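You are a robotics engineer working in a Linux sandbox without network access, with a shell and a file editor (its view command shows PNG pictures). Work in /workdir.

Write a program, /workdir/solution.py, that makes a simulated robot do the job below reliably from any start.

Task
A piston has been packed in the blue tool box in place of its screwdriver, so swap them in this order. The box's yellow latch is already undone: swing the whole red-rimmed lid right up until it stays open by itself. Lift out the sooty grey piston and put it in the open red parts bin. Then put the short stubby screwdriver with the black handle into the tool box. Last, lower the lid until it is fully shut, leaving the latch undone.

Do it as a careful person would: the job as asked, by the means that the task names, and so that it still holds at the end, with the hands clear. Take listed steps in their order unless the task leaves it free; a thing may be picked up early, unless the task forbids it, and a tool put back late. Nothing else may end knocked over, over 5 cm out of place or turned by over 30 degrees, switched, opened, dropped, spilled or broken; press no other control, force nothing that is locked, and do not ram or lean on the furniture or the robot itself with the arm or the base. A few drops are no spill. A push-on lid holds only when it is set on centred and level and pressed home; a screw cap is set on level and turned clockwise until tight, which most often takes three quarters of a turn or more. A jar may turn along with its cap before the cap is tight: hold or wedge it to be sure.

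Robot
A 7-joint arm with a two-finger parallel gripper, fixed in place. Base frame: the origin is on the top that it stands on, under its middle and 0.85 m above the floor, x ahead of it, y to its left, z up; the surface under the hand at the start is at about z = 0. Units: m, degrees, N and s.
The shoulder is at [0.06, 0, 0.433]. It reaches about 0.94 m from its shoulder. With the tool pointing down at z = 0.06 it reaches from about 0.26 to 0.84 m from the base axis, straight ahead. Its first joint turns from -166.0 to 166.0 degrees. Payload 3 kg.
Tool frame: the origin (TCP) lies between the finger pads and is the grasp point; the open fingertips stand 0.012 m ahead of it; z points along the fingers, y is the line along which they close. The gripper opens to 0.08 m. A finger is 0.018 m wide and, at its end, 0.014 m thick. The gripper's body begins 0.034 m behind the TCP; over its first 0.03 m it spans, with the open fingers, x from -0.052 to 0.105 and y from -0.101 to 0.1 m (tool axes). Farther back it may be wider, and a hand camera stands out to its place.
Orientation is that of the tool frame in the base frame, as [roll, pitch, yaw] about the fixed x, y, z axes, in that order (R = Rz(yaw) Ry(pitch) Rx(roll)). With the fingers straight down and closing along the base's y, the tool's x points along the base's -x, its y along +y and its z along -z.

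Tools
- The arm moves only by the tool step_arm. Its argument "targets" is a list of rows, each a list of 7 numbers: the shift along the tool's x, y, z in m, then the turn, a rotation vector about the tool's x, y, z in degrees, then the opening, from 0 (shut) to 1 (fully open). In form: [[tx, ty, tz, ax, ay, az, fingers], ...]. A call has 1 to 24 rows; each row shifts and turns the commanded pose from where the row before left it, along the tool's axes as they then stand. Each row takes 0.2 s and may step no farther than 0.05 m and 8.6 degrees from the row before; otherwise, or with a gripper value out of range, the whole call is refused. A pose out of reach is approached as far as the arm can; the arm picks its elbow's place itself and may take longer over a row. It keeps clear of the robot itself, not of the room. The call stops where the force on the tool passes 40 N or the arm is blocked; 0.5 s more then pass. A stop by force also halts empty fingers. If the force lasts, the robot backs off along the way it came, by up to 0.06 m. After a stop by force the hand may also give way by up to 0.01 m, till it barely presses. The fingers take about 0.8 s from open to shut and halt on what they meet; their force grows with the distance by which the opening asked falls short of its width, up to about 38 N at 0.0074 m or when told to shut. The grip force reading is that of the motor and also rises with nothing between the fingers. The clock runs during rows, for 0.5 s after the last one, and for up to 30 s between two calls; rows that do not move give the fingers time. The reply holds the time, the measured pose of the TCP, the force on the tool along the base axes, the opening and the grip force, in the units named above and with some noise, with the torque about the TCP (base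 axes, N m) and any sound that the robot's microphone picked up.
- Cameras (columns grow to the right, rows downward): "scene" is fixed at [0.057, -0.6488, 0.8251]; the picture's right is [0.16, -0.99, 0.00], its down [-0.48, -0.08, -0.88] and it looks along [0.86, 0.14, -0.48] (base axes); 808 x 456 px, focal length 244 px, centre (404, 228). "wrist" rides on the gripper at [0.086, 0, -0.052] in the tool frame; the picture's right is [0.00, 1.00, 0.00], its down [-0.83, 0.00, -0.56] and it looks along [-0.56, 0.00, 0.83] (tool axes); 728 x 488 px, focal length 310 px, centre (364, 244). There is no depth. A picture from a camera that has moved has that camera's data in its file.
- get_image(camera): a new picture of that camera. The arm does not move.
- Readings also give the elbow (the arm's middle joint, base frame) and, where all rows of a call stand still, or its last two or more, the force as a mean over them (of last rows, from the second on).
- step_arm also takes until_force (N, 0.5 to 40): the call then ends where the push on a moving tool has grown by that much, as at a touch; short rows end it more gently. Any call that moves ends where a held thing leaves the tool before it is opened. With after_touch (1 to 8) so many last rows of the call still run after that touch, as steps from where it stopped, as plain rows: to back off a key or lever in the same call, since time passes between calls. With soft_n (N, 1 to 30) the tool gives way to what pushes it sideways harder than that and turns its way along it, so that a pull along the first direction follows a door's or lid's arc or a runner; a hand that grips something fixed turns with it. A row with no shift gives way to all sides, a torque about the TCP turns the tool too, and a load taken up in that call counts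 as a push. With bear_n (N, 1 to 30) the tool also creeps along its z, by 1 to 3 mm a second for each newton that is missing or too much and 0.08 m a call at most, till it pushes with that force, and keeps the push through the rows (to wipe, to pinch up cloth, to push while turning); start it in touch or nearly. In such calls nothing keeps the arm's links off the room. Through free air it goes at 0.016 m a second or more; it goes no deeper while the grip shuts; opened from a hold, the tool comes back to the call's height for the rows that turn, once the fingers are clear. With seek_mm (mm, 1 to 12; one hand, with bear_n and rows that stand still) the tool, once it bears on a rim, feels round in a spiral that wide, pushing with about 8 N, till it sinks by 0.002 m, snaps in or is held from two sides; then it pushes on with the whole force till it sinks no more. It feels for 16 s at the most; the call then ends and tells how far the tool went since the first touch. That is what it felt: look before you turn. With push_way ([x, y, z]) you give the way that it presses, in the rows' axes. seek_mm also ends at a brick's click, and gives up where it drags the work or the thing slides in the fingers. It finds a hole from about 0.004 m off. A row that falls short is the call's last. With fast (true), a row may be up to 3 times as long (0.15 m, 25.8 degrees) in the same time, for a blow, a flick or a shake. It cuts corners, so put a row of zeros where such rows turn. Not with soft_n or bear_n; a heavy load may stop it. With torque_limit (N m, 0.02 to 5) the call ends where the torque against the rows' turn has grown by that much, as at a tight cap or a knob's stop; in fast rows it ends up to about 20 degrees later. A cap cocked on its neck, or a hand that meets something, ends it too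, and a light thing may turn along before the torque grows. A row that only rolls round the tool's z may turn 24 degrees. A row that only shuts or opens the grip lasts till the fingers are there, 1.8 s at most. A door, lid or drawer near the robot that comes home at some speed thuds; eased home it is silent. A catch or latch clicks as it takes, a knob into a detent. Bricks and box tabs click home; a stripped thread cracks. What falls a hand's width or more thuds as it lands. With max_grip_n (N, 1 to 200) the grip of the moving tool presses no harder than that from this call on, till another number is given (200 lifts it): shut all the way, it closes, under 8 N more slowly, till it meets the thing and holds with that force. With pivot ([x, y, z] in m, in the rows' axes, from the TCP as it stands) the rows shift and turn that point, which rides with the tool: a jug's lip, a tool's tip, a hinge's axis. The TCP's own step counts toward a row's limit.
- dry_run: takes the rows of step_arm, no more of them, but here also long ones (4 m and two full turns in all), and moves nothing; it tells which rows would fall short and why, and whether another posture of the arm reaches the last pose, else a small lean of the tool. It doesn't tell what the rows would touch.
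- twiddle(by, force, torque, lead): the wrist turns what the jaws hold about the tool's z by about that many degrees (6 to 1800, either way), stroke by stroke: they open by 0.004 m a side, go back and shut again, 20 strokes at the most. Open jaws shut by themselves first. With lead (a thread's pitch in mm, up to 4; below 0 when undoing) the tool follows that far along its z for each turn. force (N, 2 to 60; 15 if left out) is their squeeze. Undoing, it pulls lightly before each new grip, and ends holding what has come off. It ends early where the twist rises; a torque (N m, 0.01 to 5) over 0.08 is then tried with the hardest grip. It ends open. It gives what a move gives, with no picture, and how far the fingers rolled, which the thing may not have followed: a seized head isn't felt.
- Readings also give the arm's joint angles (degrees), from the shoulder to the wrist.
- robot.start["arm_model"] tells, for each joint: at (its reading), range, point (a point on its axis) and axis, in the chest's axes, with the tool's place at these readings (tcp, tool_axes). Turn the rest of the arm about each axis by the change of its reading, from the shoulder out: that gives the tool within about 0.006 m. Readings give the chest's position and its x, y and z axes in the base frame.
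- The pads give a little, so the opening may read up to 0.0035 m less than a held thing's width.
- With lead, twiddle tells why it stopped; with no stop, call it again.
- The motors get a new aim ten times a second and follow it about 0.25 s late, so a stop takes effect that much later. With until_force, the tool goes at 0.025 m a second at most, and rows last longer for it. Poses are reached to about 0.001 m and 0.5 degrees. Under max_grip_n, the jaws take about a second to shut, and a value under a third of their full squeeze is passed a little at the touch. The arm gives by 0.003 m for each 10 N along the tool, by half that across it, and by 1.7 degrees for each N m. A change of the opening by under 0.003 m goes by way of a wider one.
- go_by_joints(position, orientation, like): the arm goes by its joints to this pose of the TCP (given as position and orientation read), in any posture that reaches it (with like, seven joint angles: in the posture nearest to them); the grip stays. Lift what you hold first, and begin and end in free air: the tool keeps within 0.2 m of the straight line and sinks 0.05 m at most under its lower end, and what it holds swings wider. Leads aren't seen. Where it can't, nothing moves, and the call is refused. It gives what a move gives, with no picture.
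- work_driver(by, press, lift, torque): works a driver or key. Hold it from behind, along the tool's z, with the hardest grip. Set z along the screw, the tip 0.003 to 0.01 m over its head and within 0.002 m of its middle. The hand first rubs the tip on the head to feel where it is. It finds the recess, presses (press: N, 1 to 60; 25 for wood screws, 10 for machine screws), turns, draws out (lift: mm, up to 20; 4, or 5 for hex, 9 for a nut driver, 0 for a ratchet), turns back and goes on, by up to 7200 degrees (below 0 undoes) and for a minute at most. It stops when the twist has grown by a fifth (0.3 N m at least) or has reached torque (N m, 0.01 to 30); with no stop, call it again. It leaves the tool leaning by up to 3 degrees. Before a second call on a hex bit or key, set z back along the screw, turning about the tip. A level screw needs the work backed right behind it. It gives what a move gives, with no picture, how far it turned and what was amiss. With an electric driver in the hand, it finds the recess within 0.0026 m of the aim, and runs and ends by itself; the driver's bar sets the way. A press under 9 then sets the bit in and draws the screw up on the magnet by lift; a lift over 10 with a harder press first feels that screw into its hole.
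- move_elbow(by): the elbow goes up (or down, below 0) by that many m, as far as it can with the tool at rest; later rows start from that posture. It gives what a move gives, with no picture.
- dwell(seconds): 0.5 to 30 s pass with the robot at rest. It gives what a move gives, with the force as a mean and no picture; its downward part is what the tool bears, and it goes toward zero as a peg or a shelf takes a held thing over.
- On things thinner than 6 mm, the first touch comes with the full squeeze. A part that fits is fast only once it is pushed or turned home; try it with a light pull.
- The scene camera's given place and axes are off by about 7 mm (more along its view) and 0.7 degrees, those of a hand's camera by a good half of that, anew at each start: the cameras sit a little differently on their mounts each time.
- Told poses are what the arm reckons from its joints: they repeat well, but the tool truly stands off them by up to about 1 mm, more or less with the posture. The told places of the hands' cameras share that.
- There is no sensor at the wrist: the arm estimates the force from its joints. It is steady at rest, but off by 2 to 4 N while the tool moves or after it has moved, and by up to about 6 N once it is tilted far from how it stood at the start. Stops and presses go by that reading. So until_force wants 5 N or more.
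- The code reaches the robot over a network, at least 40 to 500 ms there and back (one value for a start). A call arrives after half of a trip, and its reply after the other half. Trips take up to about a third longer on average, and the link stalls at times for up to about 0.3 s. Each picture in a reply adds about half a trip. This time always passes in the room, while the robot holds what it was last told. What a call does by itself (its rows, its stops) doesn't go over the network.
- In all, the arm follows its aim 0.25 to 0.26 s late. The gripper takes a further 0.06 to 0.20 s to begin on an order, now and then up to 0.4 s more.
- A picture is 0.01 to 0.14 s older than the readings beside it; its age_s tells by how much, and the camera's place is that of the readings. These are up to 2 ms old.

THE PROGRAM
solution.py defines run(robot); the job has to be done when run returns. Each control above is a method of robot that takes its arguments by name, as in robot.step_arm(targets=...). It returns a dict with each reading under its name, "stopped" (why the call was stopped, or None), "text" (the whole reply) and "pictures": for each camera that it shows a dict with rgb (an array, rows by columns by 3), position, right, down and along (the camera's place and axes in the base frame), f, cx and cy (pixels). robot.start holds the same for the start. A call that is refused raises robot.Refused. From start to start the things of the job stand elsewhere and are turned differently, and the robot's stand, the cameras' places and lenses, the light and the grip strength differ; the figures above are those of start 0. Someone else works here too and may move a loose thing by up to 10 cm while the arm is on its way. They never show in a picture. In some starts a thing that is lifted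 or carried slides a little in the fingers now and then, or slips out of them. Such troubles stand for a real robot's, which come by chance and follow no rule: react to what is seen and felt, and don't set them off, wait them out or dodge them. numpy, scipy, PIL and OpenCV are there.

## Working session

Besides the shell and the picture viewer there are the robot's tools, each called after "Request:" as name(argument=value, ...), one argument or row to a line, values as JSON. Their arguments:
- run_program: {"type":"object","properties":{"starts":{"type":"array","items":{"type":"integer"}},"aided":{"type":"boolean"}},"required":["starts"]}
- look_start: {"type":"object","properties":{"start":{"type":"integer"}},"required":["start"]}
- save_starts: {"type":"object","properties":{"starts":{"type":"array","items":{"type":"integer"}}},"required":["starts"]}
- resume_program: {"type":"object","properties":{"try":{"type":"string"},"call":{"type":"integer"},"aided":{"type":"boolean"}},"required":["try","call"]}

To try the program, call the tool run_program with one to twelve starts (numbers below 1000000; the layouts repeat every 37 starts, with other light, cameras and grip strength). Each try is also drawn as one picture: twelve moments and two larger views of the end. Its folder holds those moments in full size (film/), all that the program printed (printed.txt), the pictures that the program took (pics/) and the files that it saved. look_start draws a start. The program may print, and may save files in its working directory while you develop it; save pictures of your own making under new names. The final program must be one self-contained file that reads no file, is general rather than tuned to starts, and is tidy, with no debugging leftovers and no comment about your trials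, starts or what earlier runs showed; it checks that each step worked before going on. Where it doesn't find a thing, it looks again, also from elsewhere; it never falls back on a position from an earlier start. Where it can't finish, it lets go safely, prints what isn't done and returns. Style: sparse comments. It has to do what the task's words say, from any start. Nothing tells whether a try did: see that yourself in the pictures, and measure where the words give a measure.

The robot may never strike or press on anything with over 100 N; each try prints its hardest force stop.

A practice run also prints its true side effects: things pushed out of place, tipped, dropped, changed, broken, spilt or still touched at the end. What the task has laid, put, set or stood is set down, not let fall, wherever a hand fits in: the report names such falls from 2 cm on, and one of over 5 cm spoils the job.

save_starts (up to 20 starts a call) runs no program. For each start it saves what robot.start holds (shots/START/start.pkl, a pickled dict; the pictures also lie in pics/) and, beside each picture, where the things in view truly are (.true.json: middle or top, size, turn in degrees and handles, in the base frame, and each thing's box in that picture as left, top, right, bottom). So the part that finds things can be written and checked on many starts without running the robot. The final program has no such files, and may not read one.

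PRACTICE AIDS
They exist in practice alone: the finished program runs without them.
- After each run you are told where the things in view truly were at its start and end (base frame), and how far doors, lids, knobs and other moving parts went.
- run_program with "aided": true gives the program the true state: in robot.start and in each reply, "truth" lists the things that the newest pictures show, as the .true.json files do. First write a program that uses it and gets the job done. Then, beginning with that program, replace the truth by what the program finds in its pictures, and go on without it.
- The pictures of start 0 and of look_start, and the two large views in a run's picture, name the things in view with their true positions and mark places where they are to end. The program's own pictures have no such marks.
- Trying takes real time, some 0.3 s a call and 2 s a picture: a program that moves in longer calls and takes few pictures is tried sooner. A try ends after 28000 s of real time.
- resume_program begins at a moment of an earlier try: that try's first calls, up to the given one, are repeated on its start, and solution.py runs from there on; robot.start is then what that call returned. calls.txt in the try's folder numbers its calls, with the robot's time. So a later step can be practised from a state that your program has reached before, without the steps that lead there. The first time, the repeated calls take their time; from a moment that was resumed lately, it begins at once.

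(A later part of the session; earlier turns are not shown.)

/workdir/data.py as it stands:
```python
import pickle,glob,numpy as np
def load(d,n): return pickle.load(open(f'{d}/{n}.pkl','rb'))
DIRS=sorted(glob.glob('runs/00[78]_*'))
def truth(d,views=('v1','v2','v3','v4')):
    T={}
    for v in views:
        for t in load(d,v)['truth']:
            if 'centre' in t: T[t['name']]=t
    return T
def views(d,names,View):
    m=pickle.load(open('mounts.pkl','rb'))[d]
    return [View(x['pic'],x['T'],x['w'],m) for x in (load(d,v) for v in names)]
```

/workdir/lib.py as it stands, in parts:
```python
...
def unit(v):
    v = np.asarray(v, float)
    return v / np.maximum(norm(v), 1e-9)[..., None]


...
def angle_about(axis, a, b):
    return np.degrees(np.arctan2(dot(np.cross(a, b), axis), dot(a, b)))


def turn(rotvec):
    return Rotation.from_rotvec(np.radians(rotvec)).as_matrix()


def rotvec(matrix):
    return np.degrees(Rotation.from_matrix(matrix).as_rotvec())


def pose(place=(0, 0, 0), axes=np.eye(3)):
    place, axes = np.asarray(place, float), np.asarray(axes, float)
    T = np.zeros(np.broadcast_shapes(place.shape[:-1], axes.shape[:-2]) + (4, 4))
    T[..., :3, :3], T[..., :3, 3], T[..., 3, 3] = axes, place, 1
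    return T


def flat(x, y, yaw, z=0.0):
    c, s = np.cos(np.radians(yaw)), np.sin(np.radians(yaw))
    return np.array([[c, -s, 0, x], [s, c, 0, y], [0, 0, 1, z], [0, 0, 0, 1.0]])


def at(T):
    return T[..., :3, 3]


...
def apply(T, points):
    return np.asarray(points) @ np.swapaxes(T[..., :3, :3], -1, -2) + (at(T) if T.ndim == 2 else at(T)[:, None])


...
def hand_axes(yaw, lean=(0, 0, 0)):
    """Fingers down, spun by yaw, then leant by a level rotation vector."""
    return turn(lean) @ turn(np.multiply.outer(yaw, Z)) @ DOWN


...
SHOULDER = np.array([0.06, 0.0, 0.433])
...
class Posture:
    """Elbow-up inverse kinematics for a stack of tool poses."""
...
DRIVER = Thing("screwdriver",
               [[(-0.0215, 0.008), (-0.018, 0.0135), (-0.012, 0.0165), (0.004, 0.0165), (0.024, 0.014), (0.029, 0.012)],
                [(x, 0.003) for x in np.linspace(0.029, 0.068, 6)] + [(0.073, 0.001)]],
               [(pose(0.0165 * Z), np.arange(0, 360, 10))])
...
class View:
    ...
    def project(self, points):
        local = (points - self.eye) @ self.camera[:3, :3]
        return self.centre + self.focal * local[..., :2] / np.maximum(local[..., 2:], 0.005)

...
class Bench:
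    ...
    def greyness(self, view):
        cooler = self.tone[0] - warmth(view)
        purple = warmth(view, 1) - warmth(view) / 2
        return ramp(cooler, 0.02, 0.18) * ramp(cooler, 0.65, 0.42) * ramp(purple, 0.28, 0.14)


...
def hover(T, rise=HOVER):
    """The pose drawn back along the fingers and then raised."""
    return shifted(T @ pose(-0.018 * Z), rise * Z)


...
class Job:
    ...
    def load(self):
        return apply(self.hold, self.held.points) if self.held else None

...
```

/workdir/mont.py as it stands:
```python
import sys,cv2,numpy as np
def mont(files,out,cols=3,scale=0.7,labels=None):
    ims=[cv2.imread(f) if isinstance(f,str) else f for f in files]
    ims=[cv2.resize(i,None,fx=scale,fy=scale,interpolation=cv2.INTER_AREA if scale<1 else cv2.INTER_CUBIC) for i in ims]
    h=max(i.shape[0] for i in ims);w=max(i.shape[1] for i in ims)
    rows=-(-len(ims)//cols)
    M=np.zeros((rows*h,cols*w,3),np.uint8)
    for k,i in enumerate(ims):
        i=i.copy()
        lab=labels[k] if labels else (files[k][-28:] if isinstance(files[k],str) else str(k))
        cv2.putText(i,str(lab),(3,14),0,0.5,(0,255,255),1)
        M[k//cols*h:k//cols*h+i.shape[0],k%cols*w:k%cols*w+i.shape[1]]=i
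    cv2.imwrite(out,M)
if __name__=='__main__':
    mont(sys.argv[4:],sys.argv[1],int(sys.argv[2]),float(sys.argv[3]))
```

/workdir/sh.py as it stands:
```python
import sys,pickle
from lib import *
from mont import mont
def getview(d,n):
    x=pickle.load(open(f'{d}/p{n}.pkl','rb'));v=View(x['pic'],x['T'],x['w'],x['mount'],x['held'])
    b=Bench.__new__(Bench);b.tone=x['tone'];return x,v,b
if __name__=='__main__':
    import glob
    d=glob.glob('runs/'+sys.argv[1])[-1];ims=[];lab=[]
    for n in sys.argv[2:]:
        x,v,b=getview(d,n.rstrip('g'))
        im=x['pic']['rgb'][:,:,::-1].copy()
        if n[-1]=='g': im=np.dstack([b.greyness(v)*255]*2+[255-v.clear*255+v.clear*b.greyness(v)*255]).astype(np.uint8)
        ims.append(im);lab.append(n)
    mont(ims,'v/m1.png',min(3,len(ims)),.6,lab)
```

Request:
run_program(
  starts=[0,14,18,23,24,30],
  aided=true,
)

```text
start 0: the program ran to its end; ended at 167 s after 60 calls; force stops 0; side effects: piston was dropped, not set down; sooty piston was let fall 12 cm into its place; picture: runs/013_start0/film.png
truly, at the start (base frame, m): tool box lid middle [0.45, 0.004, 0.096], turned to -0.0 degrees (shut 0.0, open 100.0); parts bin top [0.749, 0.263, 0.004], turned -87.0 degrees; stubby screwdriver middle [0.865, 0.122, 0.017], turned 158.0 degrees; lid middle [0.49, 0.51, 0.216], turned 10.0 degrees; measuring jug middle [0.37, 0.3, 0.073], turned 20.0 degrees; motor oil bottle middle [0.49, 0.51, 0.112], turned 10.0 degrees; degreaser bottle middle [0.17, 0.3, 0.112], turned 20.0 degrees
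truly, at the end (base frame, m): tool box lid middle [0.471, 0.1, 0.156], turned to 100.0 degrees (shut 0.0, open 100.0); sooty piston middle [0.462, -0.019, 0.024], turned -101.0 degrees; stubby screwdriver middle [0.865, 0.122, 0.017], turned 158.0 degrees; blue tool box top [0.463, 0.012, 0.004], turned -5.0 degrees; yellow latch middle [0.45, 0.099, 0.233], turned to -0.0 degrees (shut 0.0, open 80.0); left red clip middle [0.497, 0.118, 0.222], turned to -0.0 degrees (shut 0.0, open 80.0); clear organiser cover middle [0.474, 0.121, 0.152], turned to 0.4 degrees (shut 0.0, open 85.0); right red clip middle [0.547, 0.113, 0.222], turned to -0.0 degrees (shut 0.0, open 80.0); new air filter middle [0.35, 0.15, 0.027], turned 4.0 degrees; blue tool box middle [0.463, 0.008, 0.044], turned -5.0 degrees; open grease tin middle [0.49, 0.16, 0.018], turned 0.0 degrees; measuring jug middle [0.37, 0.3, 0.073], turned 20.0 degrees; new spark plug middle [0.18, 0.16, 0.044], turned 0.0 degrees; spark plug stand middle [0.18, 0.16, 0.011], turned 0.0 degrees; degreaser bottle middle [0.17, 0.3, 0.112], turned 20.0 degrees; kitchen scale tare button middle [0.305, 0.404, 0.019], slid to -0.0 (shut 0.0, open 0.002)
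truly, parts that move: tool box lid turns from 0 (shut) to 100 (open) degrees: -0 at the start, -0 to 100 on the way, 100 at the end; clear organiser cover turns from 0 (shut) to 85 (open) degrees: -0 at the start, -0 to 0.4 on the way, 0.4 at the end; left red clip turns from 0 (shut) to 80 (open) degrees: -0 at the start, -0 to 0.2 on the way, -0 at the end; right red clip turns from 0 (shut) to 80 (open) degrees: -0 at the start, -0 to 0.2 on the way, -0 at the end; yellow latch turns from 0 (shut) to 80 (open) degrees: 79.8 at the start, -0 to 79.8 on the way, -0 at the end; kitchen scale tare button slides from 0 (shut) to 2 (open) mm: -0 at the start, -0 to -0 on the way, -0 at the end; degreaser bottle trigger turns from 0 (shut) to 20 (open) degrees: -0 at the start, -0 to -0 on the way, -0 at the end
Stopped because the piston cannot be gripped where it lies. Not done: put the piston into the parts bin; put the screwdriver into the tool box; shut the lid.

start 14: the program ran to its end; ended at 302 s after 130 calls; force stops 0; side effects: none; picture: runs/013_start14/film.png
truly, at the start (base frame, m): tool box lid middle [0.55, 0.004, 0.096], turned to -0.0 degrees (shut 0.0, open 100.0); stubby screwdriver middle [0.886, -0.013, 0.017], turned -83.0 degrees; clear organiser cover middle [0.551, 0.004, 0.118], turned to -0.0 degrees (shut 0.0, open 85.0); yellow latch middle [0.529, -0.093, 0.102], turned to 79.8 degrees (shut 0.0, open 80.0); left red clip middle [0.574, -0.066, 0.104], turned to -0.0 degrees (shut 0.0, open 80.0); right red clip middle [0.624, -0.066, 0.104], turned to -0.0 degrees (shut 0.0, open 80.0); blue tool box middle [0.55, 0.0, 0.044], turned 0.0 degrees; new air filter middle [0.45, 0.15, 0.027], turned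 4.0 degrees; open grease tin middle [0.59, 0.16, 0.018], turned 0.0 degrees
truly, at the end (base frame, m): tool box lid middle [0.552, 0.006, 0.096], turned to -0.0 degrees (shut 0.0, open 100.0); clear organiser cover middle [0.554, 0.006, 0.118], turned to -0.0 degrees (shut 0.0, open 85.0); left red clip middle [0.577, -0.064, 0.104], turned to -0.0 degrees (shut 0.0, open 80.0); yellow latch middle [0.532, -0.091, 0.102], turned to 79.5 degrees (shut 0.0, open 80.0); right red clip middle [0.627, -0.064, 0.104], turned to -0.0 degrees (shut 0.0, open 80.0); blue tool box middle [0.552, 0.002, 0.044], turned 0.0 degrees; open grease tin middle [0.59, 0.16, 0.018], turned 0.0 degrees; new air filter middle [0.45, 0.15, 0.027], turned 4.0 degrees; measuring jug middle [0.47, 0.3, 0.073], turned 20.0 degrees; new spark plug middle [0.28, 0.16, 0.044], turned 0.0 degrees; parts bin middle [0.813, 0.223, 0.063], turned 116.0 degrees; spark plug stand middle [0.28, 0.16, 0.011], turned 0.0 degrees
truly, parts that move: tool box lid turns from 0 (shut) to 100 (open) degrees: -0 at the start, -0 to 100 on the way, -0 at the end; clear organiser cover turns from 0 (shut) to 85 (open) degrees: -0 at the start, -0 to 0.4 on the way, -0 at the end; yellow latch turns from 0 (shut) to 80 (open) degrees: 79.8 at the start, 79.5 to 80 on the way, 79.5 at the end; left red clip turns from 0 (shut) to 80 (open) degrees: -0 at the start, -0 to -0 on the way, -0 at the end; right red clip turns from 0 (shut) to 80 (open) degrees: -0 at the start, -0 to -0 on the way, -0 at the end; degreaser bottle trigger turns from 0 (shut) to 20 (open) degrees: -0 at the start, -0 to -0 on the way, -0 at the end; kitchen scale tare button slides from 0 (shut) to 2 (open) mm: -0 at the start, -0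 to -0 on the way, -0 at the end

start 18: the program ran to its end; ended at 383 s after 157 calls; force stops 0; side effects: none; picture: runs/013_start18/film.png
truly, at the start (base frame, m): tool box lid middle [0.45, 0.004, 0.096], turned to -0.0 degrees (shut 0.0, open 100.0); parts bin top [0.659, 0.217, 0.004], turned -16.0 degrees; stubby screwdriver middle [0.88, 0.131, 0.017], turned 147.0 degrees; clear organiser cover middle [0.451, 0.004, 0.118], turned to -0.0 degrees (shut 0.0, open 85.0); left red clip middle [0.474, -0.066, 0.104], turned to -0.0 degrees (shut 0.0, open 80.0); right red clip middle [0.524, -0.066, 0.104], turned to -0.0 degrees (shut 0.0, open 80.0); yellow latch middle [0.429, -0.093, 0.102], turned to 79.8 degrees (shut 0.0, open 80.0); blue tool box middle [0.45, 0.0, 0.044], turned 0.0 degrees
truly, at the end (base frame, m): tool box lid middle [0.458, 0.081, 0.156], turned to 100.0 degrees (shut 0.0, open 100.0); sooty piston middle [0.665, 0.175, 0.028], turned 64.0 degrees; stubby screwdriver middle [0.455, -0.01, 0.02], turned 93.0 degrees; yellow latch middle [0.437, 0.086, 0.244], turned to 33.5 degrees (shut 0.0, open 80.0); left red clip middle [0.482, 0.102, 0.222], turned to 0.0 degrees (shut 0.0, open 80.0); right red clip middle [0.532, 0.102, 0.222], turned to 0.0 degrees (shut 0.0, open 80.0); clear organiser cover middle [0.459, 0.103, 0.152], turned to 0.4 degrees (shut 0.0, open 85.0); new air filter middle [0.35, 0.15, 0.027], turned 4.0 degrees; measuring jug middle [0.37, 0.3, 0.073], turned 20.0 degrees; open grease tin middle [0.49, 0.16, 0.018], turned 0.0 degrees; blue tool box middle [0.458, -0.01, 0.044], turned 0.0 degrees; parts bin middle [0.659, 0.223, 0.063], turned -18.0 degrees; new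 spark plug middle [0.18, 0.16, 0.044], turned 0.0 degrees; degreaser bottle middle [0.17, 0.3, 0.112], turned 20.0 degrees; spark plug stand middle [0.18, 0.16, 0.011], turned 0.0 degrees; motor oil bottle middle [0.49, 0.51, 0.112], turned 10.0 degrees
truly, parts that move: tool box lid turns from 0 (shut) to 100 (open) degrees: -0 at the start, -0 to 100 on the way, 100 at the end; clear organiser cover turns from 0 (shut) to 85 (open) degrees: -0 at the start, -0 to 0.4 on the way, 0.4 at the end; left red clip turns from 0 (shut) to 80 (open) degrees: -0 at the start, -0 to 0.2 on the way, 0 at the end; right red clip turns from 0 (shut) to 80 (open) degrees: -0 at the start, -0 to 0.2 on the way, 0 at the end; yellow latch turns from 0 (shut) to 80 (open) degrees: 79.8 at the start, -0 to 79.8 on the way, 33.5 at the end; kitchen scale tare button slides from 0 (shut) to 2 (open) mm: -0 at the start, -0 to -0 on the way, -0 at the end; degreaser bottle trigger turns from 0 (shut) to 20 (open) degrees: -0 at the start, -0 to -0 on the way, -0 at the end
Stopped because the lid would not stay where it was put. Not done: shut the lid.

start 23: the program ran to its end; ended at 253 s after 104 calls; force stops 0; side effects: none; picture: runs/013_start23/film.png
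truly, at the start (base frame, m): tool box lid middle [0.55, 0.004, 0.096], turned to -0.0 degrees (shut 0.0, open 100.0); stubby screwdriver middle [0.893, -0.017, 0.017], turned 162.0 degrees; yellow latch middle [0.529, -0.093, 0.102], turned to 79.8 degrees (shut 0.0, open 80.0); clear organiser cover middle [0.551, 0.004, 0.118], turned to -0.0 degrees (shut 0.0, open 85.0); left red clip middle [0.574, -0.066, 0.104], turned to -0.0 degrees (shut 0.0, open 80.0); right red clip middle [0.624, -0.066, 0.104], turned to -0.0 degrees (shut 0.0, open 80.0); blue tool box middle [0.55, 0.0, 0.044], turned 0.0 degrees
truly, at the end (base frame, m): tool box lid middle [0.547, 0.001, 0.096], turned to -0.0 degrees (shut 0.0, open 100.0); sooty piston middle [0.766, 0.278, 0.028], turned -172.0 degrees; clear organiser cover middle [0.549, 0.001, 0.118], turned to -0.0 degrees (shut 0.0, open 85.0); left red clip middle [0.571, -0.068, 0.104], turned to 0.0 degrees (shut 0.0, open 80.0); yellow latch middle [0.526, -0.095, 0.102], turned to 79.7 degrees (shut 0.0, open 80.0); right red clip middle [0.621, -0.069, 0.104], turned to 0.0 degrees (shut 0.0, open 80.0); blue tool box middle [0.547, -0.003, 0.044], turned 0.0 degrees; new air filter middle [0.45, 0.15, 0.027], turned 4.0 degrees; open grease tin middle [0.59, 0.16, 0.018], turned 0.0 degrees; measuring jug middle [0.47, 0.3, 0.073], turned 20.0 degrees; new spark plug middle [0.28, 0.16, 0.044], turned 0.0 degrees; spark plug stand middle [0.28, 0.16, 0.011], turned 0.0 degrees
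truly, parts that move: tool box lid turns from 0 (shut) to 100 (open) degrees: -0 at the start, -0 to 100 on the way, -0 at the end; yellow latch turns from 0 (shut) to 80 (open) degrees: 79.8 at the start, 78.1 to 79.8 on the way, 79.7 at the end; clear organiser cover turns from 0 (shut) to 85 (open) degrees: -0 at the start, -0 to 0.4 on the way, -0 at the end; left red clip turns from 0 (shut) to 80 (open) degrees: -0 at the start, -0 to -0 on the way, 0 at the end; right red clip turns from 0 (shut) to 80 (open) degrees: -0 at the start, -0 to -0 on the way, 0 at the end; kitchen scale tare button slides from 0 (shut) to 2 (open) mm: -0 at the start, -0 to -0 on the way, -0 at the end; degreaser bottle trigger turns from 0 (shut) to 20 (open) degrees: -0 at the start, -0 to -0 on the way, -0 at the end

start 24: the program ran to its end; ended at 191 s after 85 calls; force stops 0; side effects: sooty piston was let fall 3 cm into its place; picture: runs/013_start24/film.png
truly, at the start (base frame, m): tool box lid middle [0.6, 0.004, 0.096], turned to -0.0 degrees (shut 0.0, open 100.0); stubby screwdriver middle [0.788, -0.068, 0.017], turned 175.0 degrees; clear organiser cover middle [0.601, 0.004, 0.118], turned to -0.0 degrees (shut 0.0, open 85.0); yellow latch middle [0.579, -0.093, 0.102], turned to 79.8 degrees (shut 0.0, open 80.0); left red clip middle [0.624, -0.066, 0.104], turned to -0.0 degrees (shut 0.0, open 80.0); right red clip middle [0.674, -0.066, 0.104], turned to -0.0 degrees (shut 0.0, open 80.0); blue tool box middle [0.6, 0.0, 0.044], turned 0.0 degrees; new air filter middle [0.5, 0.15, 0.027], turned 4.0 degrees; new spark plug middle [0.33, 0.16, 0.044], turned 0.0 degrees; degreaser bottle trigger middle [0.291, 0.29, 0.18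], turned to -0.0 degrees (shut 0.0, open 20.0); spark plug stand middle [0.33, 0.16, 0.011], turned 0.0 degrees; open grease tin middle [0.64, 0.16, 0.018], turned 0.0 degrees
truly, at the end (base frame, m): tool box lid middle [0.595, 0.002, 0.096], turned to -0.0 degrees (shut 0.0, open 100.0); sooty piston middle [0.84, 0.15, 0.028], turned -99.0 degrees; clear organiser cover middle [0.596, 0.002, 0.118], turned to -0.0 degrees (shut 0.0, open 85.0); left red clip middle [0.619, -0.068, 0.104], turned to 0.0 degrees (shut 0.0, open 80.0); yellow latch middle [0.573, -0.095, 0.102], turned to 79.4 degrees (shut 0.0, open 80.0); right red clip middle [0.669, -0.068, 0.104], turned to 0.0 degrees (shut 0.0, open 80.0); blue tool box middle [0.595, -0.002, 0.044], turned -1.0 degrees; new air filter middle [0.5, 0.15, 0.027], turned 4.0 degrees; open grease tin middle [0.64, 0.16, 0.018], turned 0.0 degrees; measuring jug middle [0.52, 0.3, 0.073], turned 20.0 degrees; new spark plug middle [0.33, 0.16, 0.044], turned 0.0 degrees; spark plug stand middle [0.33, 0.16, 0.011], turned 0.0 degrees; parts bin middle [0.905, 0.144, 0.063], turned 88.0 degrees
truly, parts that move: tool box lid turns from 0 (shut) to 100 (open) degrees: -0 at the start, -0 to 100 on the way, -0 at the end; clear organiser cover turns from 0 (shut) to 85 (open) degrees: -0 at the start, -0 to 0.4 on the way, -0 at the end; yellow latch turns from 0 (shut) to 80 (open) degrees: 79.8 at the start, 79.4 to 79.8 on the way, 79.4 at the end; left red clip turns from 0 (shut) to 80 (open) degrees: -0 at the start, -0 to -0 on the way, 0 at the end; right red clip turns from 0 (shut) to 80 (open) degrees: -0 at the start, -0 to -0 on the way, 0 at the end; degreaser bottle trigger turns from 0 (shut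) to 20 (open) degrees: -0 at the start, -0 to -0 on the way, -0 at the end; kitchen scale tare button slides from 0 (shut) to 2 (open) mm: -0 at the start, -0 to -0 on the way, -0 at the end

start 30: the program ran to its end; ended at 799 s after 219 calls; force stops 0; side effects: none; picture: runs/013_start30/film.png
truly, at the start (base frame, m): tool box lid middle [0.392, -0.386, 0.096], turned to -0.0 degrees (shut 0.0, open 100.0); stubby screwdriver middle [0.61, -0.677, 0.017], turned 23.0 degrees; yellow latch middle [0.309, -0.44, 0.102], turned to 79.8 degrees (shut 0.0, open 80.0); left red clip middle [0.36, -0.452, 0.104], turned to -0.0 degrees (shut 0.0, open 80.0); clear organiser cover middle [0.393, -0.387, 0.118], turned to -0.0 degrees (shut 0.0, open 85.0); right red clip middle [0.395, -0.488, 0.104], turned to -0.0 degrees (shut 0.0, open 80.0); blue tool box middle [0.389, -0.389, 0.044], turned -45.0 degrees
truly, at the end (base frame, m): tool box lid middle [0.454, -0.324, 0.156], turned to 100.0 degrees (shut 0.0, open 100.0); sooty piston middle [0.674, -0.401, 0.028], turned -49.0 degrees; parts bin top [0.731, -0.421, 0.004], turned -149.0 degrees; stubby screwdriver middle [0.61, -0.678, 0.017], turned 23.0 degrees; blue tool box top [0.391, -0.385, 0.004], turned -46.0 degrees; right red clip middle [0.521, -0.363, 0.222], turned to -0.0 degrees (shut 0.0, open 80.0); left red clip middle [0.486, -0.327, 0.222], turned to -0.0 degrees (shut 0.0, open 80.0); parts bin middle [0.731, -0.421, 0.063], turned -149.0 degrees; yellow latch middle [0.456, -0.293, 0.25], turned to 80.0 degrees (shut 0.0, open 80.0); clear organiser cover middle [0.471, -0.309, 0.152], turned to 0.4 degrees (shut 0.0, open 85.0); blue tool box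 middle [0.389, -0.388, 0.044], turned -46.0 degrees; old spark plug middle [0.911, -0.877, 0.119], turned -39.0 degrees
truly, parts that move: tool box lid turns from 0 (shut) to 100 (open) degrees: -0 at the start, -0 to 100 on the way, 100 at the end; yellow latch turns from 0 (shut) to 80 (open) degrees: 79.8 at the start, 79.8 to 80 on the way, 80 at the end; left red clip turns from 0 (shut) to 80 (open) degrees: -0 at the start, -0 to -0 on the way, -0 at the end; clear organiser cover turns from 0 (shut) to 85 (open) degrees: -0 at the start, -0 to 0.4 on the way, 0.4 at the end; right red clip turns from 0 (shut) to 80 (open) degrees: -0 at the start, -0 to -0 on the way, -0 at the end; kitchen scale tare button slides from 0 (shut) to 2 (open) mm: -0 at the start, -0 to -0 on the way, -0 at the end; degreaser bottle trigger turns from 0 (shut) to 20 (open) degrees: -0 at the start, -0 to -0 on the way, -0 at the end
Stopped because the screwdriver could not be brought to its place. Not done: put the screwdriver into the tool box; shut the lid.
```

```bash
cd /workdir && python sm.py 013 | cut -c1-900; cat runs/013_start0/log.txt | cut -c1-200 | tail -60
```

```text
013_start0 pick-p@10[1.3 -5.0 0] STOP@92:clock: 92.0 short(2 2 34 F-1 0 1) SETBACK:the hand met something pick-p@12(moved 4 0°)[0.9 1.9 -0] pick-p@13[0.7 1.8 0] w47.7 way154.3@13 SETBACK:a thing slipped out Stopped because the piston cannot be gripped where it lies. Not done: put the piston into the parts bin; put the screwdriver into the tool box; shut the lid.
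013_start14 pick-p@10[1.3 -2.5 0] w39.6 put.75(-3 1 0.7) RAKE 0.5660 -0.0454 0.0452 0.0101 0.0340 -0.0004 0.0194 pick-s@13[1.5 -0.6 -7] pick-s@15(moved 4 1°)[7.1 -3.9 4] pick-s@16[6.0 -2.9 3] w34.5 put.70(-1 -1 -0.2) way23.0@17 s?[0.71]@18 s?[0.68]@19 s?[0.61]@20 s?[0.57]@21 s?[0.69]@22 s?[0.6]@23 s?[0.6]@24 s?[0.52]@26 s?[0.71]@27 
013_start18 pick-s@7(moved 1 6°)[-2.3 -0.2 -1] pick-s@8[-2.2 0.1 -2] w5.2 ASIDE pick-p@13[1.2 -3.1 -0] STOP@152:clock: 151.8 short(2 2 34 F0 1 1) SETBACK:the hand met something pick-p@15[0.1 0.3 0] STOP@180:clock: 180.5 short(4 4 28 F-5 -3 -2) SETBACK:the hand met something STOP@182:clock: 182.1 way197.8@15 pick-p@17[1.0 -1.4 0] w39.5 way70.0@17 put.74(-4 1 -2.1) pick-s@21(moved 5 3°)[1.0 -7.8 5] pick-s@22[1.4 -7.8 4] w34.6 put.61(6 -2 1.1) Stopped because the lid would not stay where it was put. Not done: shut the lid.
013_start23 pick-p@10[-0.9 -2.9 0] w39.6 put.76(-0 1 -0.3) pick-s@13[-2.4 -0.9 -1] w5.6 ASIDE pick-s@15[-2.9 -0.9 -2] w35.2 put.68(-3 -1 0.2) way27.0@16 
013_start24 pick-p@10[-2.0 -3.9 0] w39.0 put.62(-1 -6 0.1) FEEL 0.0413 -0.0070 pick-s@13[-3.0 -2.8 -4] w35.0 put.79(-0 2 0.0) 
013_start30 s?[0.74]@6 pick-p@10[-4.8 -3.1 0] w39.8 put.84(1 -0 0.0) short(1 -0 2 F0 0 3) RAKE 7.9 -0.0500 0.0604 0.0112 0.0165 -0.0006 0.0291 pick-s@13(moved 9 114°)[6.7 4.5 -160] RAKE 8.3 -0.0509 0.0598 0.0113 0.0159 -0.0008 0.0290 pick-s@14[7.9 5.4 -157] STOP@182:clock: 182.2 short(1 -2 7 F2 0 2) SETBACK:the hand met something RAKE 8.0 -0.0520 0.0571 0.0113 0.0171 -0.0009 0.0298 pick-s@16(moved 8 113°)[7.2 3.9 -164] RAKE 8.9 -0.0533 0.0575 0.0113 0.0152 -0.0011 0.0296 pick-s@17[6.2 3.6 -162] STOP@238:clock: 238.1 short(-1 -2 7 F1 -0 2) SETBACK:the hand met something RAKE 7.5 -0.0468 0.0649 0.0115 0.0160 -0.0003 0.0277 pick-s@19(moved 10 113°)[8.8 4.9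 -163] RAKE 8.9 0.0148 -0.0009 0.0293 -0.0542 0.0572 0.0115 pick-s@20(moved 9 113°)[0.4 0.9 -0] RAKE 8.2 -0.0540 0.0562 0.0115 0.0160 -0.0006 0.0295 pick-s@21(moved 6 114°)[5.7 3.1 -165] RAKE 9.8 0.0125 -0.0011 0.0289 -0.0601 0.0527 0.0113
85 pick piston -0.0004 -0.0018 0.0000 0.0000 0.4523 -0.0130 0.0275 6.3
92 STOP clock: 92.0
position: [0.4541, -0.0111, 0.0768]
orientation: [179.5, -0.8, -92.9]
wrist_force: [-0.6, 0.2, 0.8]
wrist_torque: [-0.09, -0.16, 0.12]
grip_width: 0.0638
grip_force: 0.1
joint angles: [25.3, 32.1, -14.6, 145.3, 59.8, 8.2, -133.9]
elbow: [0.282, 0.0822, 0.6581]
joints allow a turn about the tool's z of: [260.0, -170.0]
the forearm leant on something, up to 29 N
chest position: [-0.0001, 0.0001, 0.4331]
chest axes: [[1.0, 0.0, 0.0002], [0.0, 1.0, 0.0], [-0.0002, 0.0, 1.0]]
heard: click
stops so far: 1
stopped in row 13: the arm was blocked (forearm on something outside); the commanded pose is now the measured one -0.0014 -0.0013 -0.0163
92 lowered 0.0017 0.0019 0.0343 -0.6000 0.2000 0.8000
92 SETBACK the hand met something on its way down
94   way 2.8 0.3100
98 elbow 15.0 0.0000 0.0000
100 look 11 0.4549 0.0483 0.3103 87.0
100    truth sooty piston [0.364, 0.009, 0.028] 6.0 0
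100    truth stubby screwdriver [0.889, 0.112, 0.016] 158.0 0
100   grey piston 0.3615 0.0081 0.0275 -26.1 0.87 | 0.3587 0.0098 0.0240 -20.7 0.71 | 0.1933 0.1577 0.0200 106.2 0.57 |
100   search 0.3309 0.0000 0.0000 0.7060 0.2897 0.0460 -80.7 12.8 3.3
100   search 10.0 0.0000 12.0 0.3564 0.0077 0.0538 89.5 -0.0821 7.8
100   search 6.7 0.0000 11.5 0.3607 0.0079 0.0515 89.6 0.5223 12.2
100   way 2.7 0.3100
116 elbow 0.0000 11.5 10.0
116 look 12 0.3643 0.0079 0.1891 89.8
116    truth sooty piston [0.364, 0.009, 0.028] 6.0 0
116    truth stubby screwdriver [0.889, 0.112, 0.016] 158.0 0
116   grey piston 0.3649 0.0109 0.0275 -6.3 0.81 | 0.3637 0.0171 0.0240 114.3 0.72 | 0.3040 0.1593 0.0235 -7.8 0.19 |
116 pick piston 0.0034 0.0028 0.0000 0.0000 0.3649 0.0109 0.0275 -6.3
116   search 0.3309 0.0000 0.0000 0.7060 0.2897 0.0460 -80.7 12.8 3.3
116   search 12.9 0.0000 22.6 0.3576 0.0105 0.0540 89.5 0.1412 7.3
116   search 7.0 0.0000 13.3 0.3609 0.0104 0.0516 89.8 0.7594 12.2
116   way 2.0 0.1892
125 look 13 0.3649 0.0099 0.1893 89.8
125    truth sooty piston [0.364, 0.009, 0.028] 6.0 0
125    truth stubby screwdriver [0.889, 0.112, 0.016] 158.0 0
125   grey piston 0.3647 0.0108 0.0275 9.6 0.81 | 0.3634 0.0183 0.0240 102.3 0.71 | 0.2979 0.1792 0.0235 -19.5 0.06 |
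125 pick piston -0.0001 -0.0001 0.0000 0.0000 0.3647 0.0108 0.0275 9.6
135 lowered -0.0000 0.0000 0.0007 -1.2 -0.2000 0.4000
140 gripped 0.0477 0.0005 -0.0000 0.0247 -0.0124 0.0000 -0.9999 1.2 2.0 0.6000
142   search 0.0309 0.0000 0.0000 0.7208 0.2337 0.0526 90.3 -0.3174 -0.1886
142   way 154.3 0.2500
148 SETBACK a thing slipped out of the fingers
149   way 3.0 0.3100
150 elbow 30.0 15.0 14.0
153 elbow 30.0 0.0000 0.0000
156 elbow -10.0 0.0000 0.0000
156 look 14 0.3646 0.0721 0.3100 89.6
156    truth sooty piston [0.462, -0.019, 0.024] -101.0 90
156    truth stubby screwdriver [0.889, 0.112, 0.016] 158.0 0
156   grey piston 0.4625 -0.0239 0.0240 -7.2 0.88 | 0.4620 -0.0235 0.0275 21.3 0.81 | 0.1639 0.1563 0.0200 98.1 0.67 |
156   search 0.3309 0.0000 0.0000 0.7060 0.2897 0.0460 -80.7 12.8 3.3
156   search 12.8 2.2 23.4 0.4625 -0.0285 0.0221 -0.3586 6.8 -0.0994
156   search 9.2 1.9 33.1 0.4632 -0.0260 0.0222 -0.2604 5.7 0.0110
```

View /workdir/runs/013_start0/film.png

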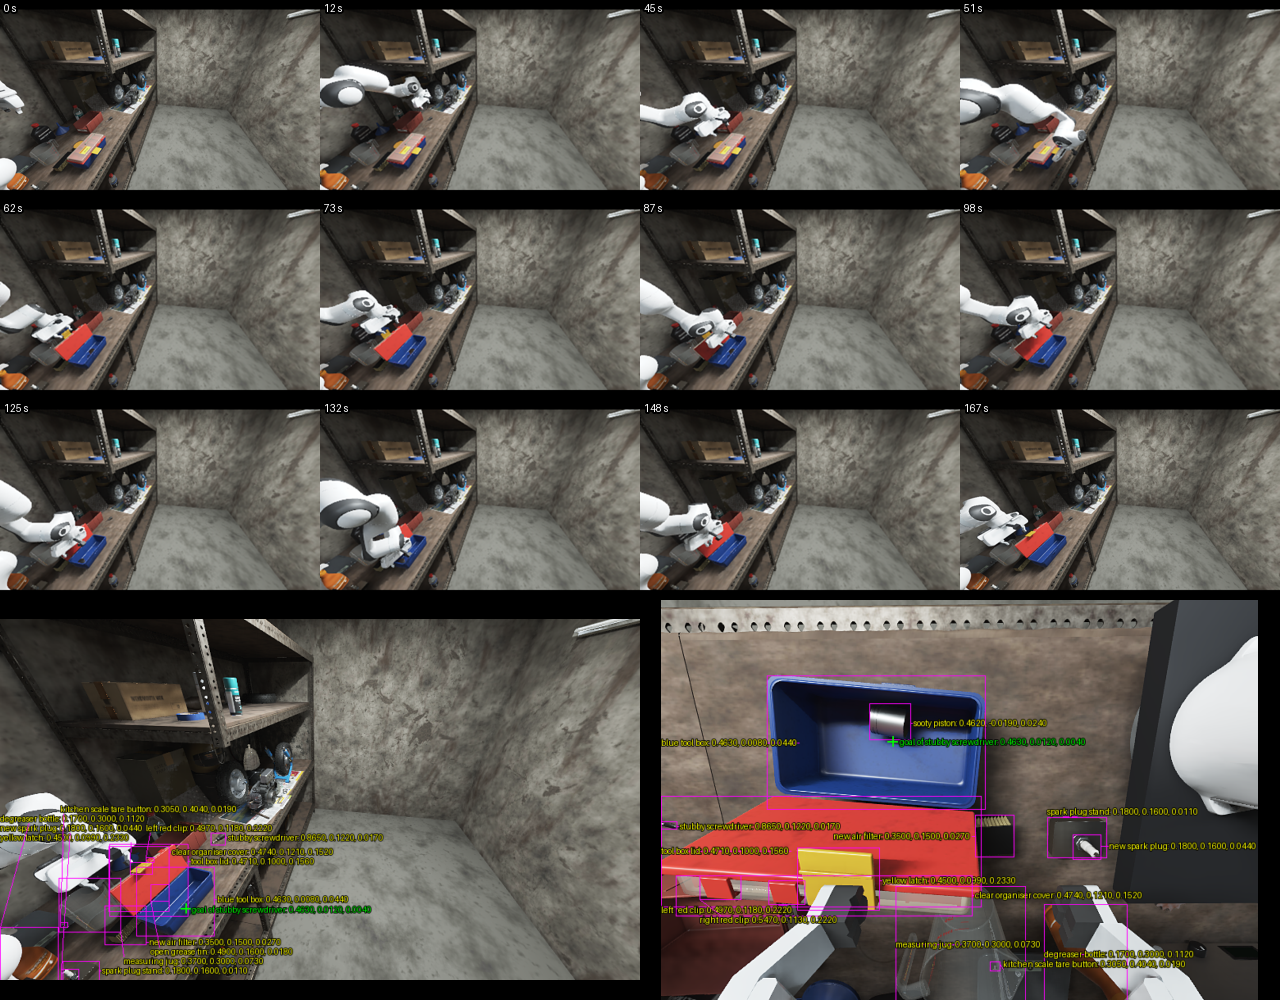

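```bash
cd /workdir && grep -v truth runs/013_start0/log.txt | cut -c1-160 | sed -n 28,48p; grep -v truth runs/013_start18/log.txt | grep -E "joint angles|stopped in|leant|search|elbow|way|look" | sed -n 28,80p | cut -c1-150; tail -5 runs/013_start0/calls.txt | cut -c1-300; python -c "
import pickle;s=pickle.load(open('shots/0/start.pkl','rb'));print([j['range'] for j in s['arm_model']['joints']] if 'joints' in s['arm_model'] else s['arm_model'])"
```

```text
45 box 0.4523 -0.0012 0.0000 0.0000 0.0000
45   way 2.2 0.3000
50 elbow -12.0 0.0000 0.0000
65   way 3.1 0.3000
67 elbow 5.0 0.0000 0.0000
71 elbow 5.0 0.0000 0.0000
71 look 8 0.4524 -0.0212 0.3003 90.2
71 shut 0.3873 0.3138
71 open 1.1 0.9470
71 box 0.4529 -0.0027 0.0000 -0.4000 100.0
71   way 3.0 0.3100
73 look 9 0.4517 0.0604 0.3099 89.9
73   grey piston 0.4528 -0.0112 0.0275 6.3 0.96 | 0.4534 -0.0112 0.0240 100.5 0.79 | 0.1941 0.1573 0.0200 104.4 0.56 |
73   search 0.3309 0.0000 0.0000 0.7060 0.2897 0.0460 -80.7 12.8 3.3
73   search 0.2127 0.0000 14.1 0.4528 -0.0112 0.0425 87.0 -0.9241 0.6699
73   way 2.8 0.3100
84 elbow 1.0 14.1 13.0
85 look 10 0.4533 -0.0106 0.1807 87.0
85   grey piston 0.4523 -0.0130 0.0275 6.3 0.85 | 0.4524 -0.0116 0.0240 95.7 0.83 |
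85 pick piston -0.0004 -0.0018 0.0000 0.0000 0.4523 -0.0130 0.0275 6.3
92 STOP clock: 92.0
68   search 0.9206 0.0000 -0.0000 0.8234 0.0181 0.0196 -72.9 13.9 0.4619
68   way 1.1 0.0750
83 elbow -18.0 -0.0000 0.0000
91   way 1.9 0.3100
94 look 9 0.8126 0.0038 0.3100 -88.1
94   search 0.0002 0.0000 0.0000 0.8085 0.0620 0.0165 -70.9 0.1667 -0.2553
94   way 7.3 0.3100
105 look 10 0.4519 -0.0216 0.2997 89.8
105   way 2.2 0.3000
109 elbow -6.0 0.0000 0.0000
124   way 3.0 0.3000
126 elbow 5.0 0.0000 0.0000
129 elbow 5.0 0.0000 0.0000
129 look 11 0.4517 -0.0209 0.2997 89.9
129   way 3.1 0.3100
132 look 12 0.4512 0.0608 0.3103 89.6
132   search 0.5077 0.0000 -10.1 0.6253 0.2125 0.0459 -7.6 -0.2009 13.0
132   search 0.2131 0.0000 14.1 0.4518 -0.0095 0.0425 87.3 -0.9256 0.6678
132   way 2.8 0.3100
144 elbow 1.0 14.1 13.0
145 look 13 0.4524 -0.0088 0.1804 87.5
joint angles: [25.6, 32.0, -14.5, 145.4, 60.0, 8.1, -134.1]
elbow: [0.2809, 0.083, 0.6589]
the forearm leant on something, up to 32 N
stopped in row 13: the arm was blocked (forearm on something outside); the commanded pose is now the measured one -0.0013 -0.0019 -0.0164
152 SETBACK the hand met something on its way down
154   way 2.8 0.3100
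158 elbow 15.0 0.0000 0.0000
160 look 14 0.4536 0.0517 0.3104 87.4
160   search 0.5077 0.0000 -10.1 0.6253 0.2125 0.0459 -7.6 -0.2009 13.0
160   search 0.2123 0.0000 14.2 0.4520 -0.0002 0.0425 90.2 -0.9679 0.4319
160   way 2.8 0.3100
171 elbow 0.0000 14.2 13.0
173 look 15 0.4518 -0.0000 0.1807 90.3
joint angles: [27.0, 33.4, -13.4, 144.5, 61.2, 6.6, -135.0]
elbow: [0.283, 0.0931, 0.652]
the forearm leant on something, up to 41 N
stopped in row 13: the arm was blocked (forearm on something outside); the commanded pose is now the measured one -0.0035 -0.0036 -0.0104
180 SETBACK the hand met something on its way down
joint angles: [30.6, 30.0, -17.0, 146.5, 57.4, 8.5, -131.0]
elbow: [0.267, 0.0951, 0.6672]
the forearm leant on something, up to 24 N
stopped in row 2: the arm was blocked (forearm on something outside); the commanded pose is now the measured one -0.0068 -0.0015 0.0706
182   way 197.8 0.3100
187 elbow 15.0 0.0000 0.0000
190 look 16 0.4522 0.0630 0.3096 89.8
190   search 0.5077 0.0000 -10.1 0.6253 0.2125 0.0459 -7.6 -0.2009 13.0
190   search 3.5 0.0000 26.8 0.4577 0.0218 0.0472 89.9 10.8 -0.5300
190   search 3.5 0.0000 26.7 0.4571 0.0216 0.0469 89.7 10.9 -0.0049
190   way 2.8 0.3100
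204 elbow 1.0 13.9 13.0
206 elbow 1.0 26.8 26.0
207 look 17 0.4580 0.0181 0.1847 89.8
56 154.1 s step_arm
57 155.5 s go_by_joints
58 155.7 s get_image
59 166.3 s step_arm
60 167.2 s step_arm
{'at': [42.89, -15.55, 2.04, 130.76, 0.58, 64.76, 44.53], 'range': [[-164.0, 164.0], [-99.0, 99.0], [-164.0, 164.0], [6.0, 174.0], [-164.0, 164.0], [-33.0, 179.0], [-209.0, 119.0]], 'point': [[0.06, 0.0, 0.0], [0.06, 0.0, 0.0], [-0.0021, -0.0577, 0.3045], [0.0541, -0.0014, 0.3266], [0.3259, 0.2678, 0.2376], [0.3259, 0.2678, 0.2376], [0.3886, 0.3296, 0.1307]], 'axis': [[0.0, 0.0, 1.0], [-0.6806, 0.7327, 0.0], [-0.1964, -0.1824, 0.9634], [-0.7053, 0.7088, -0.0096], [0.6442, 0.6353, -0.426], [-0.7023, 0.7119, -0.0005], [0.0006, -0.0001, -1.0]], 'slides': [False, False, False, False, False, False, False], 'tcp': [0.3887, 0.3296, 0.0307], 'tool_axes': [[-1.0, -0.0014, -0.0006], [-0.0014, 1.0, -0.0001], [0.0006, -0.0001, -1.0]]}
```

```bash
cd /workdir && cat > t_ik.py <<'E'
from t_plan import *
np.set_printoptions(suppress=True,precision=3,linewidth=160)
for x,z in((.452,.18),(.452,.077),(.452,.0425),(.40,.0425),(.365,.05),(.55,.0425)):
  T=pose((x,-.011,z),hand_axes(87,(-.9,.67,0)))
  for sw in(-14,0,5,14):
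    p=Posture(T,sw);print(x,z,sw,p.joints[0].round(1),p.wrist[0],p.ease.round(2))
E
python t_ik.py
```

```text
0.452 0.18 -14 [  63.9   16.6  -56.8  154.5   38.4   21.3 -115.5] [0.377 0.034 0.387] [2.22]
0.452 0.18 0 [ -1.8   7.6   0.  156.8  -3.3  16.4 -85.7] [ 0.366 -0.01   0.388] [1.39]
0.452 0.18 5 [-37.7   9.3  32.2 156.1 -20.   17.5 -73.7] [ 0.369 -0.028  0.388] [1.59]
0.452 0.18 14 [-66.7  16.6  56.9 154.1 -42.1  22.5 -58. ] [ 0.377 -0.05   0.389] [2.42]
0.452 0.077 -14 [  35.7   34.6  -23.1  143.1   73.9   13.2 -144.4] [0.407 0.066 0.283] [0.87]
0.452 0.077 0 [-13.6  31.9  -0.  141.4 -75.7   2.8 -24.8] [ 0.413 -0.086  0.286] [-0.87]
0.452 0.077 5 [-22.9  33.3   8.5 138.6 -88.1   6.  -14.6] [ 0.428 -0.092  0.286] [-0.34]
0.452 0.077 14 [-38.3  34.2  23.4 143.2 -74.3  14.9 -31.7] [ 0.404 -0.08   0.286] [1.14]
0.452 0.0425 -14 [  32.4   41.9  -19.   135.5   93.    11.6 -162.3] [0.432 0.077 0.248] [0.61]
0.452 0.0425 0 [  -3.7   46.6   -0.   115.9 -169.2  -17.6   77.7] [ 0.539 -0.031  0.249] [-4.26]
0.452 0.0425 5 [ -18.    43.6    6.7  123.7 -131.5   -4.5   30.3] [ 0.495 -0.086  0.25 ] [-2.08]
0.452 0.0425 14 [-35.   41.   19.3 137.1 -88.1  13.7 -19. ] [ 0.421 -0.089  0.251] [0.96]
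0.4 0.0425 -14 [  34.1   40.9  -19.2  139.1  114.     9.7 -182.2] [0.41  0.08  0.248] [0.29]
0.4 0.0425 0 [  -2.5   42.7    0.   126.2 -175.5  -11.7   85.7] [ 0.49  -0.019  0.249] [-3.28]
0.4 0.0425 5 [ -15.6   41.9    6.9  128.8 -154.1   -6.5   55.6] [ 0.472 -0.061  0.249] [-2.41]
0.4 0.0425 14 [ -37.8   39.8   19.5  141.6 -105.9   12.8   -3.2] [ 0.393 -0.095  0.251] [0.8]
0.365 0.05 -14 [  36.9   38.3  -20.1  145.3  116.5   10.8 -183.3] [0.377 0.08  0.255] [0.47]
0.365 0.05 0 [  -2.7   39.1    0.   133.4 -175.8   -8.    86. ] [ 0.455 -0.019  0.256] [-2.67]
0.365 0.05 5 [ -16.9   38.5    7.3  135.7 -155.    -3.4   56.3] [ 0.438 -0.06   0.257] [-1.91]
0.365 0.05 14 [ -40.9   37.4   20.4  147.1 -110.7   13.3   -0. ] [ 0.363 -0.096  0.258] [0.89]
0.55 0.0425 -14 [  25.2   44.3  -18.5  127.4   49.3   16.1 -123.6] [0.482 0.045 0.249] [1.35]
0.55 0.0425 0 [ -2.   40.7  -0.  131.1  -6.    8.9 -83. ] [ 0.465 -0.014  0.251] [0.15]
0.55 0.0425 5 [-12.9  41.4   6.9 129.7 -30.1  11.1 -65. ] [ 0.471 -0.041  0.251] [0.52]
0.55 0.0425 14 [-27.4  44.2  18.6 126.9 -53.   17.6 -49.1] [ 0.483 -0.062  0.251] [1.59]
```

```bash
cd /workdir && cat > t_mn.py <<'E'
from t_plan import *
np.set_printoptions(suppress=True,precision=3,linewidth=160)
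M=pickle.load(open('shots/0/start.pkl','rb'))['arm_model']
def fk(q):
    G=np.eye(4);ax=[];pt=[]
    for a,p,d in zip(M['axis'],M['point'],np.array(q)-M['at']):
        p=np.array(p)+[0,0,.4331];a=unit(a);ax.append(G[:3,:3]@a);pt.append(apply(G,p))
        G=G@pose(p)@pose(axes=turn(d*a))@pose(-p)
    T=G@pose(np.array(M['tcp'])+[0,0,.4331],Rotation.from_matrix(np.array(M['tool_axes']).T).as_matrix())
    ax=np.array(ax);pt=np.array(pt)
    return T,np.vstack([np.cross(ax,at(T)-pt).T,ax.T]),pt
def sim(q,goal,n=60,W=np.ones(7)):
    q=np.array(q,float);T0=fk(q)[0];rv=rotvec(goal[:3,:3]@T0[:3,:3].T)
    for t in np.linspace(0,1,n+1)[1:]:
        g=pose(at(T0)+t*(at(goal)-at(T0)),turn(t*rv)@T0[:3,:3])
        for _ in range(2):
            T,J,_=fk(q);e=np.r_[at(g)-at(T),np.radians(rotvec(g[:3,:3]@T[:3,:3].T))]
            q+=np.degrees(W*(np.linalg.pinv(J*W)@e))
    return q
def swv(q):
    T,J,pt=fk(q);line=unit(pt[5]-SHOULDER);level=unit(np.cross(Z,line));return angle_about(line,level,J[3:,3])
if __name__=='__main__':
  A=hand_axes(87,(-.9,.67,0))
  for z0,sw in((.31,13),(.18,13),(.18,25),(.18,0)):
    q=Posture(pose((.453,-.011,z0),A),sw).joints[0];print(z0,q,swv(q))
    for z in(.18,.12,.077,.0425,.02):
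        q=sim(q,pose((.453,-.011,z),A));print('   ',z,q.round(1),round(swv(q),1),fk(q)[2][5])
E
python t_mn.py
```

```text
0.31 [ 37.685 -19.302 -41.02  154.451 -20.023  42.787 -73.579] 12.99745393413182
    0.18 [  41.2   10.3  -38.1  156.    18.7   17.4 -101.4] -6.4 [0.37  0.014 0.388]
    0.12 [  26.1   22.4  -18.7  151.6   38.8   10.  -116.8] -7.4 [0.379 0.036 0.327]
    0.077 [  16.1   30.6   -7.6  147.5   46.1    4.3 -123.5] -4.2 [0.385 0.045 0.284]
    0.0425 [   9.2   37.2   -0.6  143.9   48.7   -0.5 -127. ] -0.4 [0.388 0.049 0.249]
    0.02 [   5.4   41.7    2.8  141.5   49.    -3.5 -128.4] 2.2 [0.389 0.05  0.227]
0.18 [-64.445  15.785  54.997 154.168 -40.008  21.917 -59.462] 13.002003953511938
    0.18 [-64.4  15.8  54.9 154.2 -40.1  21.9 -59.4] 13.0 [ 0.377 -0.049  0.388]
    0.12 [-48.4  27.3  35.  148.5 -61.8  18.6 -42.9] 16.0 [ 0.392 -0.069  0.329]
    0.077 [-41.4  35.   26.4 143.4 -73.5  16.6 -33.3] 16.1 [ 0.403 -0.079  0.286]
    0.0425 [-37.4  41.2  21.7 138.9 -81.5  15.4 -26.5] 15.8 [ 0.412 -0.084  0.251]
    0.02 [-35.5  45.2  19.5 135.8 -86.1  14.8 -22.5] 15.7 [ 0.418 -0.087  0.229]
0.18 [-79.405  27.009  67.295 151.836 -58.131  30.841 -47.267] 25.002457318687867
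    0.18 [-79.4  27.   67.2 151.8 -58.2  30.8 -47.2] 25.0 [ 0.388 -0.064  0.389]
    0.12 [-65.1  35.9  49.8 146.8 -74.2  28.8 -36. ] 27.8 [ 0.4   -0.076  0.329]
    0.077 [-59.1  43.   42.2 142.4 -84.   28.5 -29.2] 29.7 [ 0.409 -0.082  0.286]
    0.0425 [-55.7  48.7  37.8 138.5 -90.6  28.5 -24.9] 31.0 [ 0.414 -0.086  0.251]
    0.02 [-53.9  52.5  35.5 135.8 -94.3  28.6 -22.5] 31.8 [ 0.418 -0.087  0.229]
0.18 [ -1.818   7.664  -0.    156.576  -3.258  16.427 -85.687] -0.001697768715556266
    0.18 [ -1.8   7.7  -0.  156.6  -3.3  16.4 -85.7] -0.0 [ 0.367 -0.01   0.388]
    0.12 [ -0.9  20.1  -1.2 154.   -4.5   6.6 -84.5] -0.4 [ 0.368 -0.012  0.328]
    0.077 [ -0.3  29.1  -1.8 151.   -4.7   0.6 -84.2] -1.0 [ 0.368 -0.012  0.285]
    0.0425 [  0.   36.2  -2.  147.9  -4.6  -3.5 -84. ] -1.4 [ 0.368 -0.012  0.25 ]
    0.02 [  0.2  40.7  -2.1 145.7  -4.5  -5.8 -84. ] -1.6 [ 0.368 -0.012  0.228]
```

```bash
cd /workdir
python - <<'E'
import glob
from sh import *
ims=[];lab=[]
for d,ns in(('013_start30',(6,13,14,20)),('013_start14',(15,18,19)),('013_start18',(21,))):
  for n in ns:
    x,v,b=getview('runs/'+d,n)
    t=[t for t in x['truth'] if 'stubby' in t['name']][0]
    T=flat(*t['handles'][0][:2],t['yaw'],t['handles'][0][2])
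    c=v.project(np.array(t['centre'])).round().astype(int)
    im=x['pic']['rgb'][:,:,::-1].copy();g=np.dstack([b.greyness(v)*255]*2+[255-v.clear*255+v.clear*b.greyness(v)*255]).astype(np.uint8)
    s=3
    for I,l in((im,''),(g,'g')):
        I=cv2.resize(cv2.getRectSubPix(I,(130,130),tuple(map(float,c))),None,fx=s,fy=s,interpolation=cv2.INTER_CUBIC)
        if l:
          for part in DRIVER.parts:
            cv2.polylines(I,[cv2.convexHull(((v.project(apply(T,part))-c+65)*s).astype(np.int32))],True,(0,255,0),1)
        ims.append(I);lab.append(d[-2:]+':%d'%n)
mont(ims,'v/m1.png',4,.8,lab)
E
```

```text
Traceback (most recent call last):
  File "<stdin>", line 7, in <module>
IndexError: list index out of range
```

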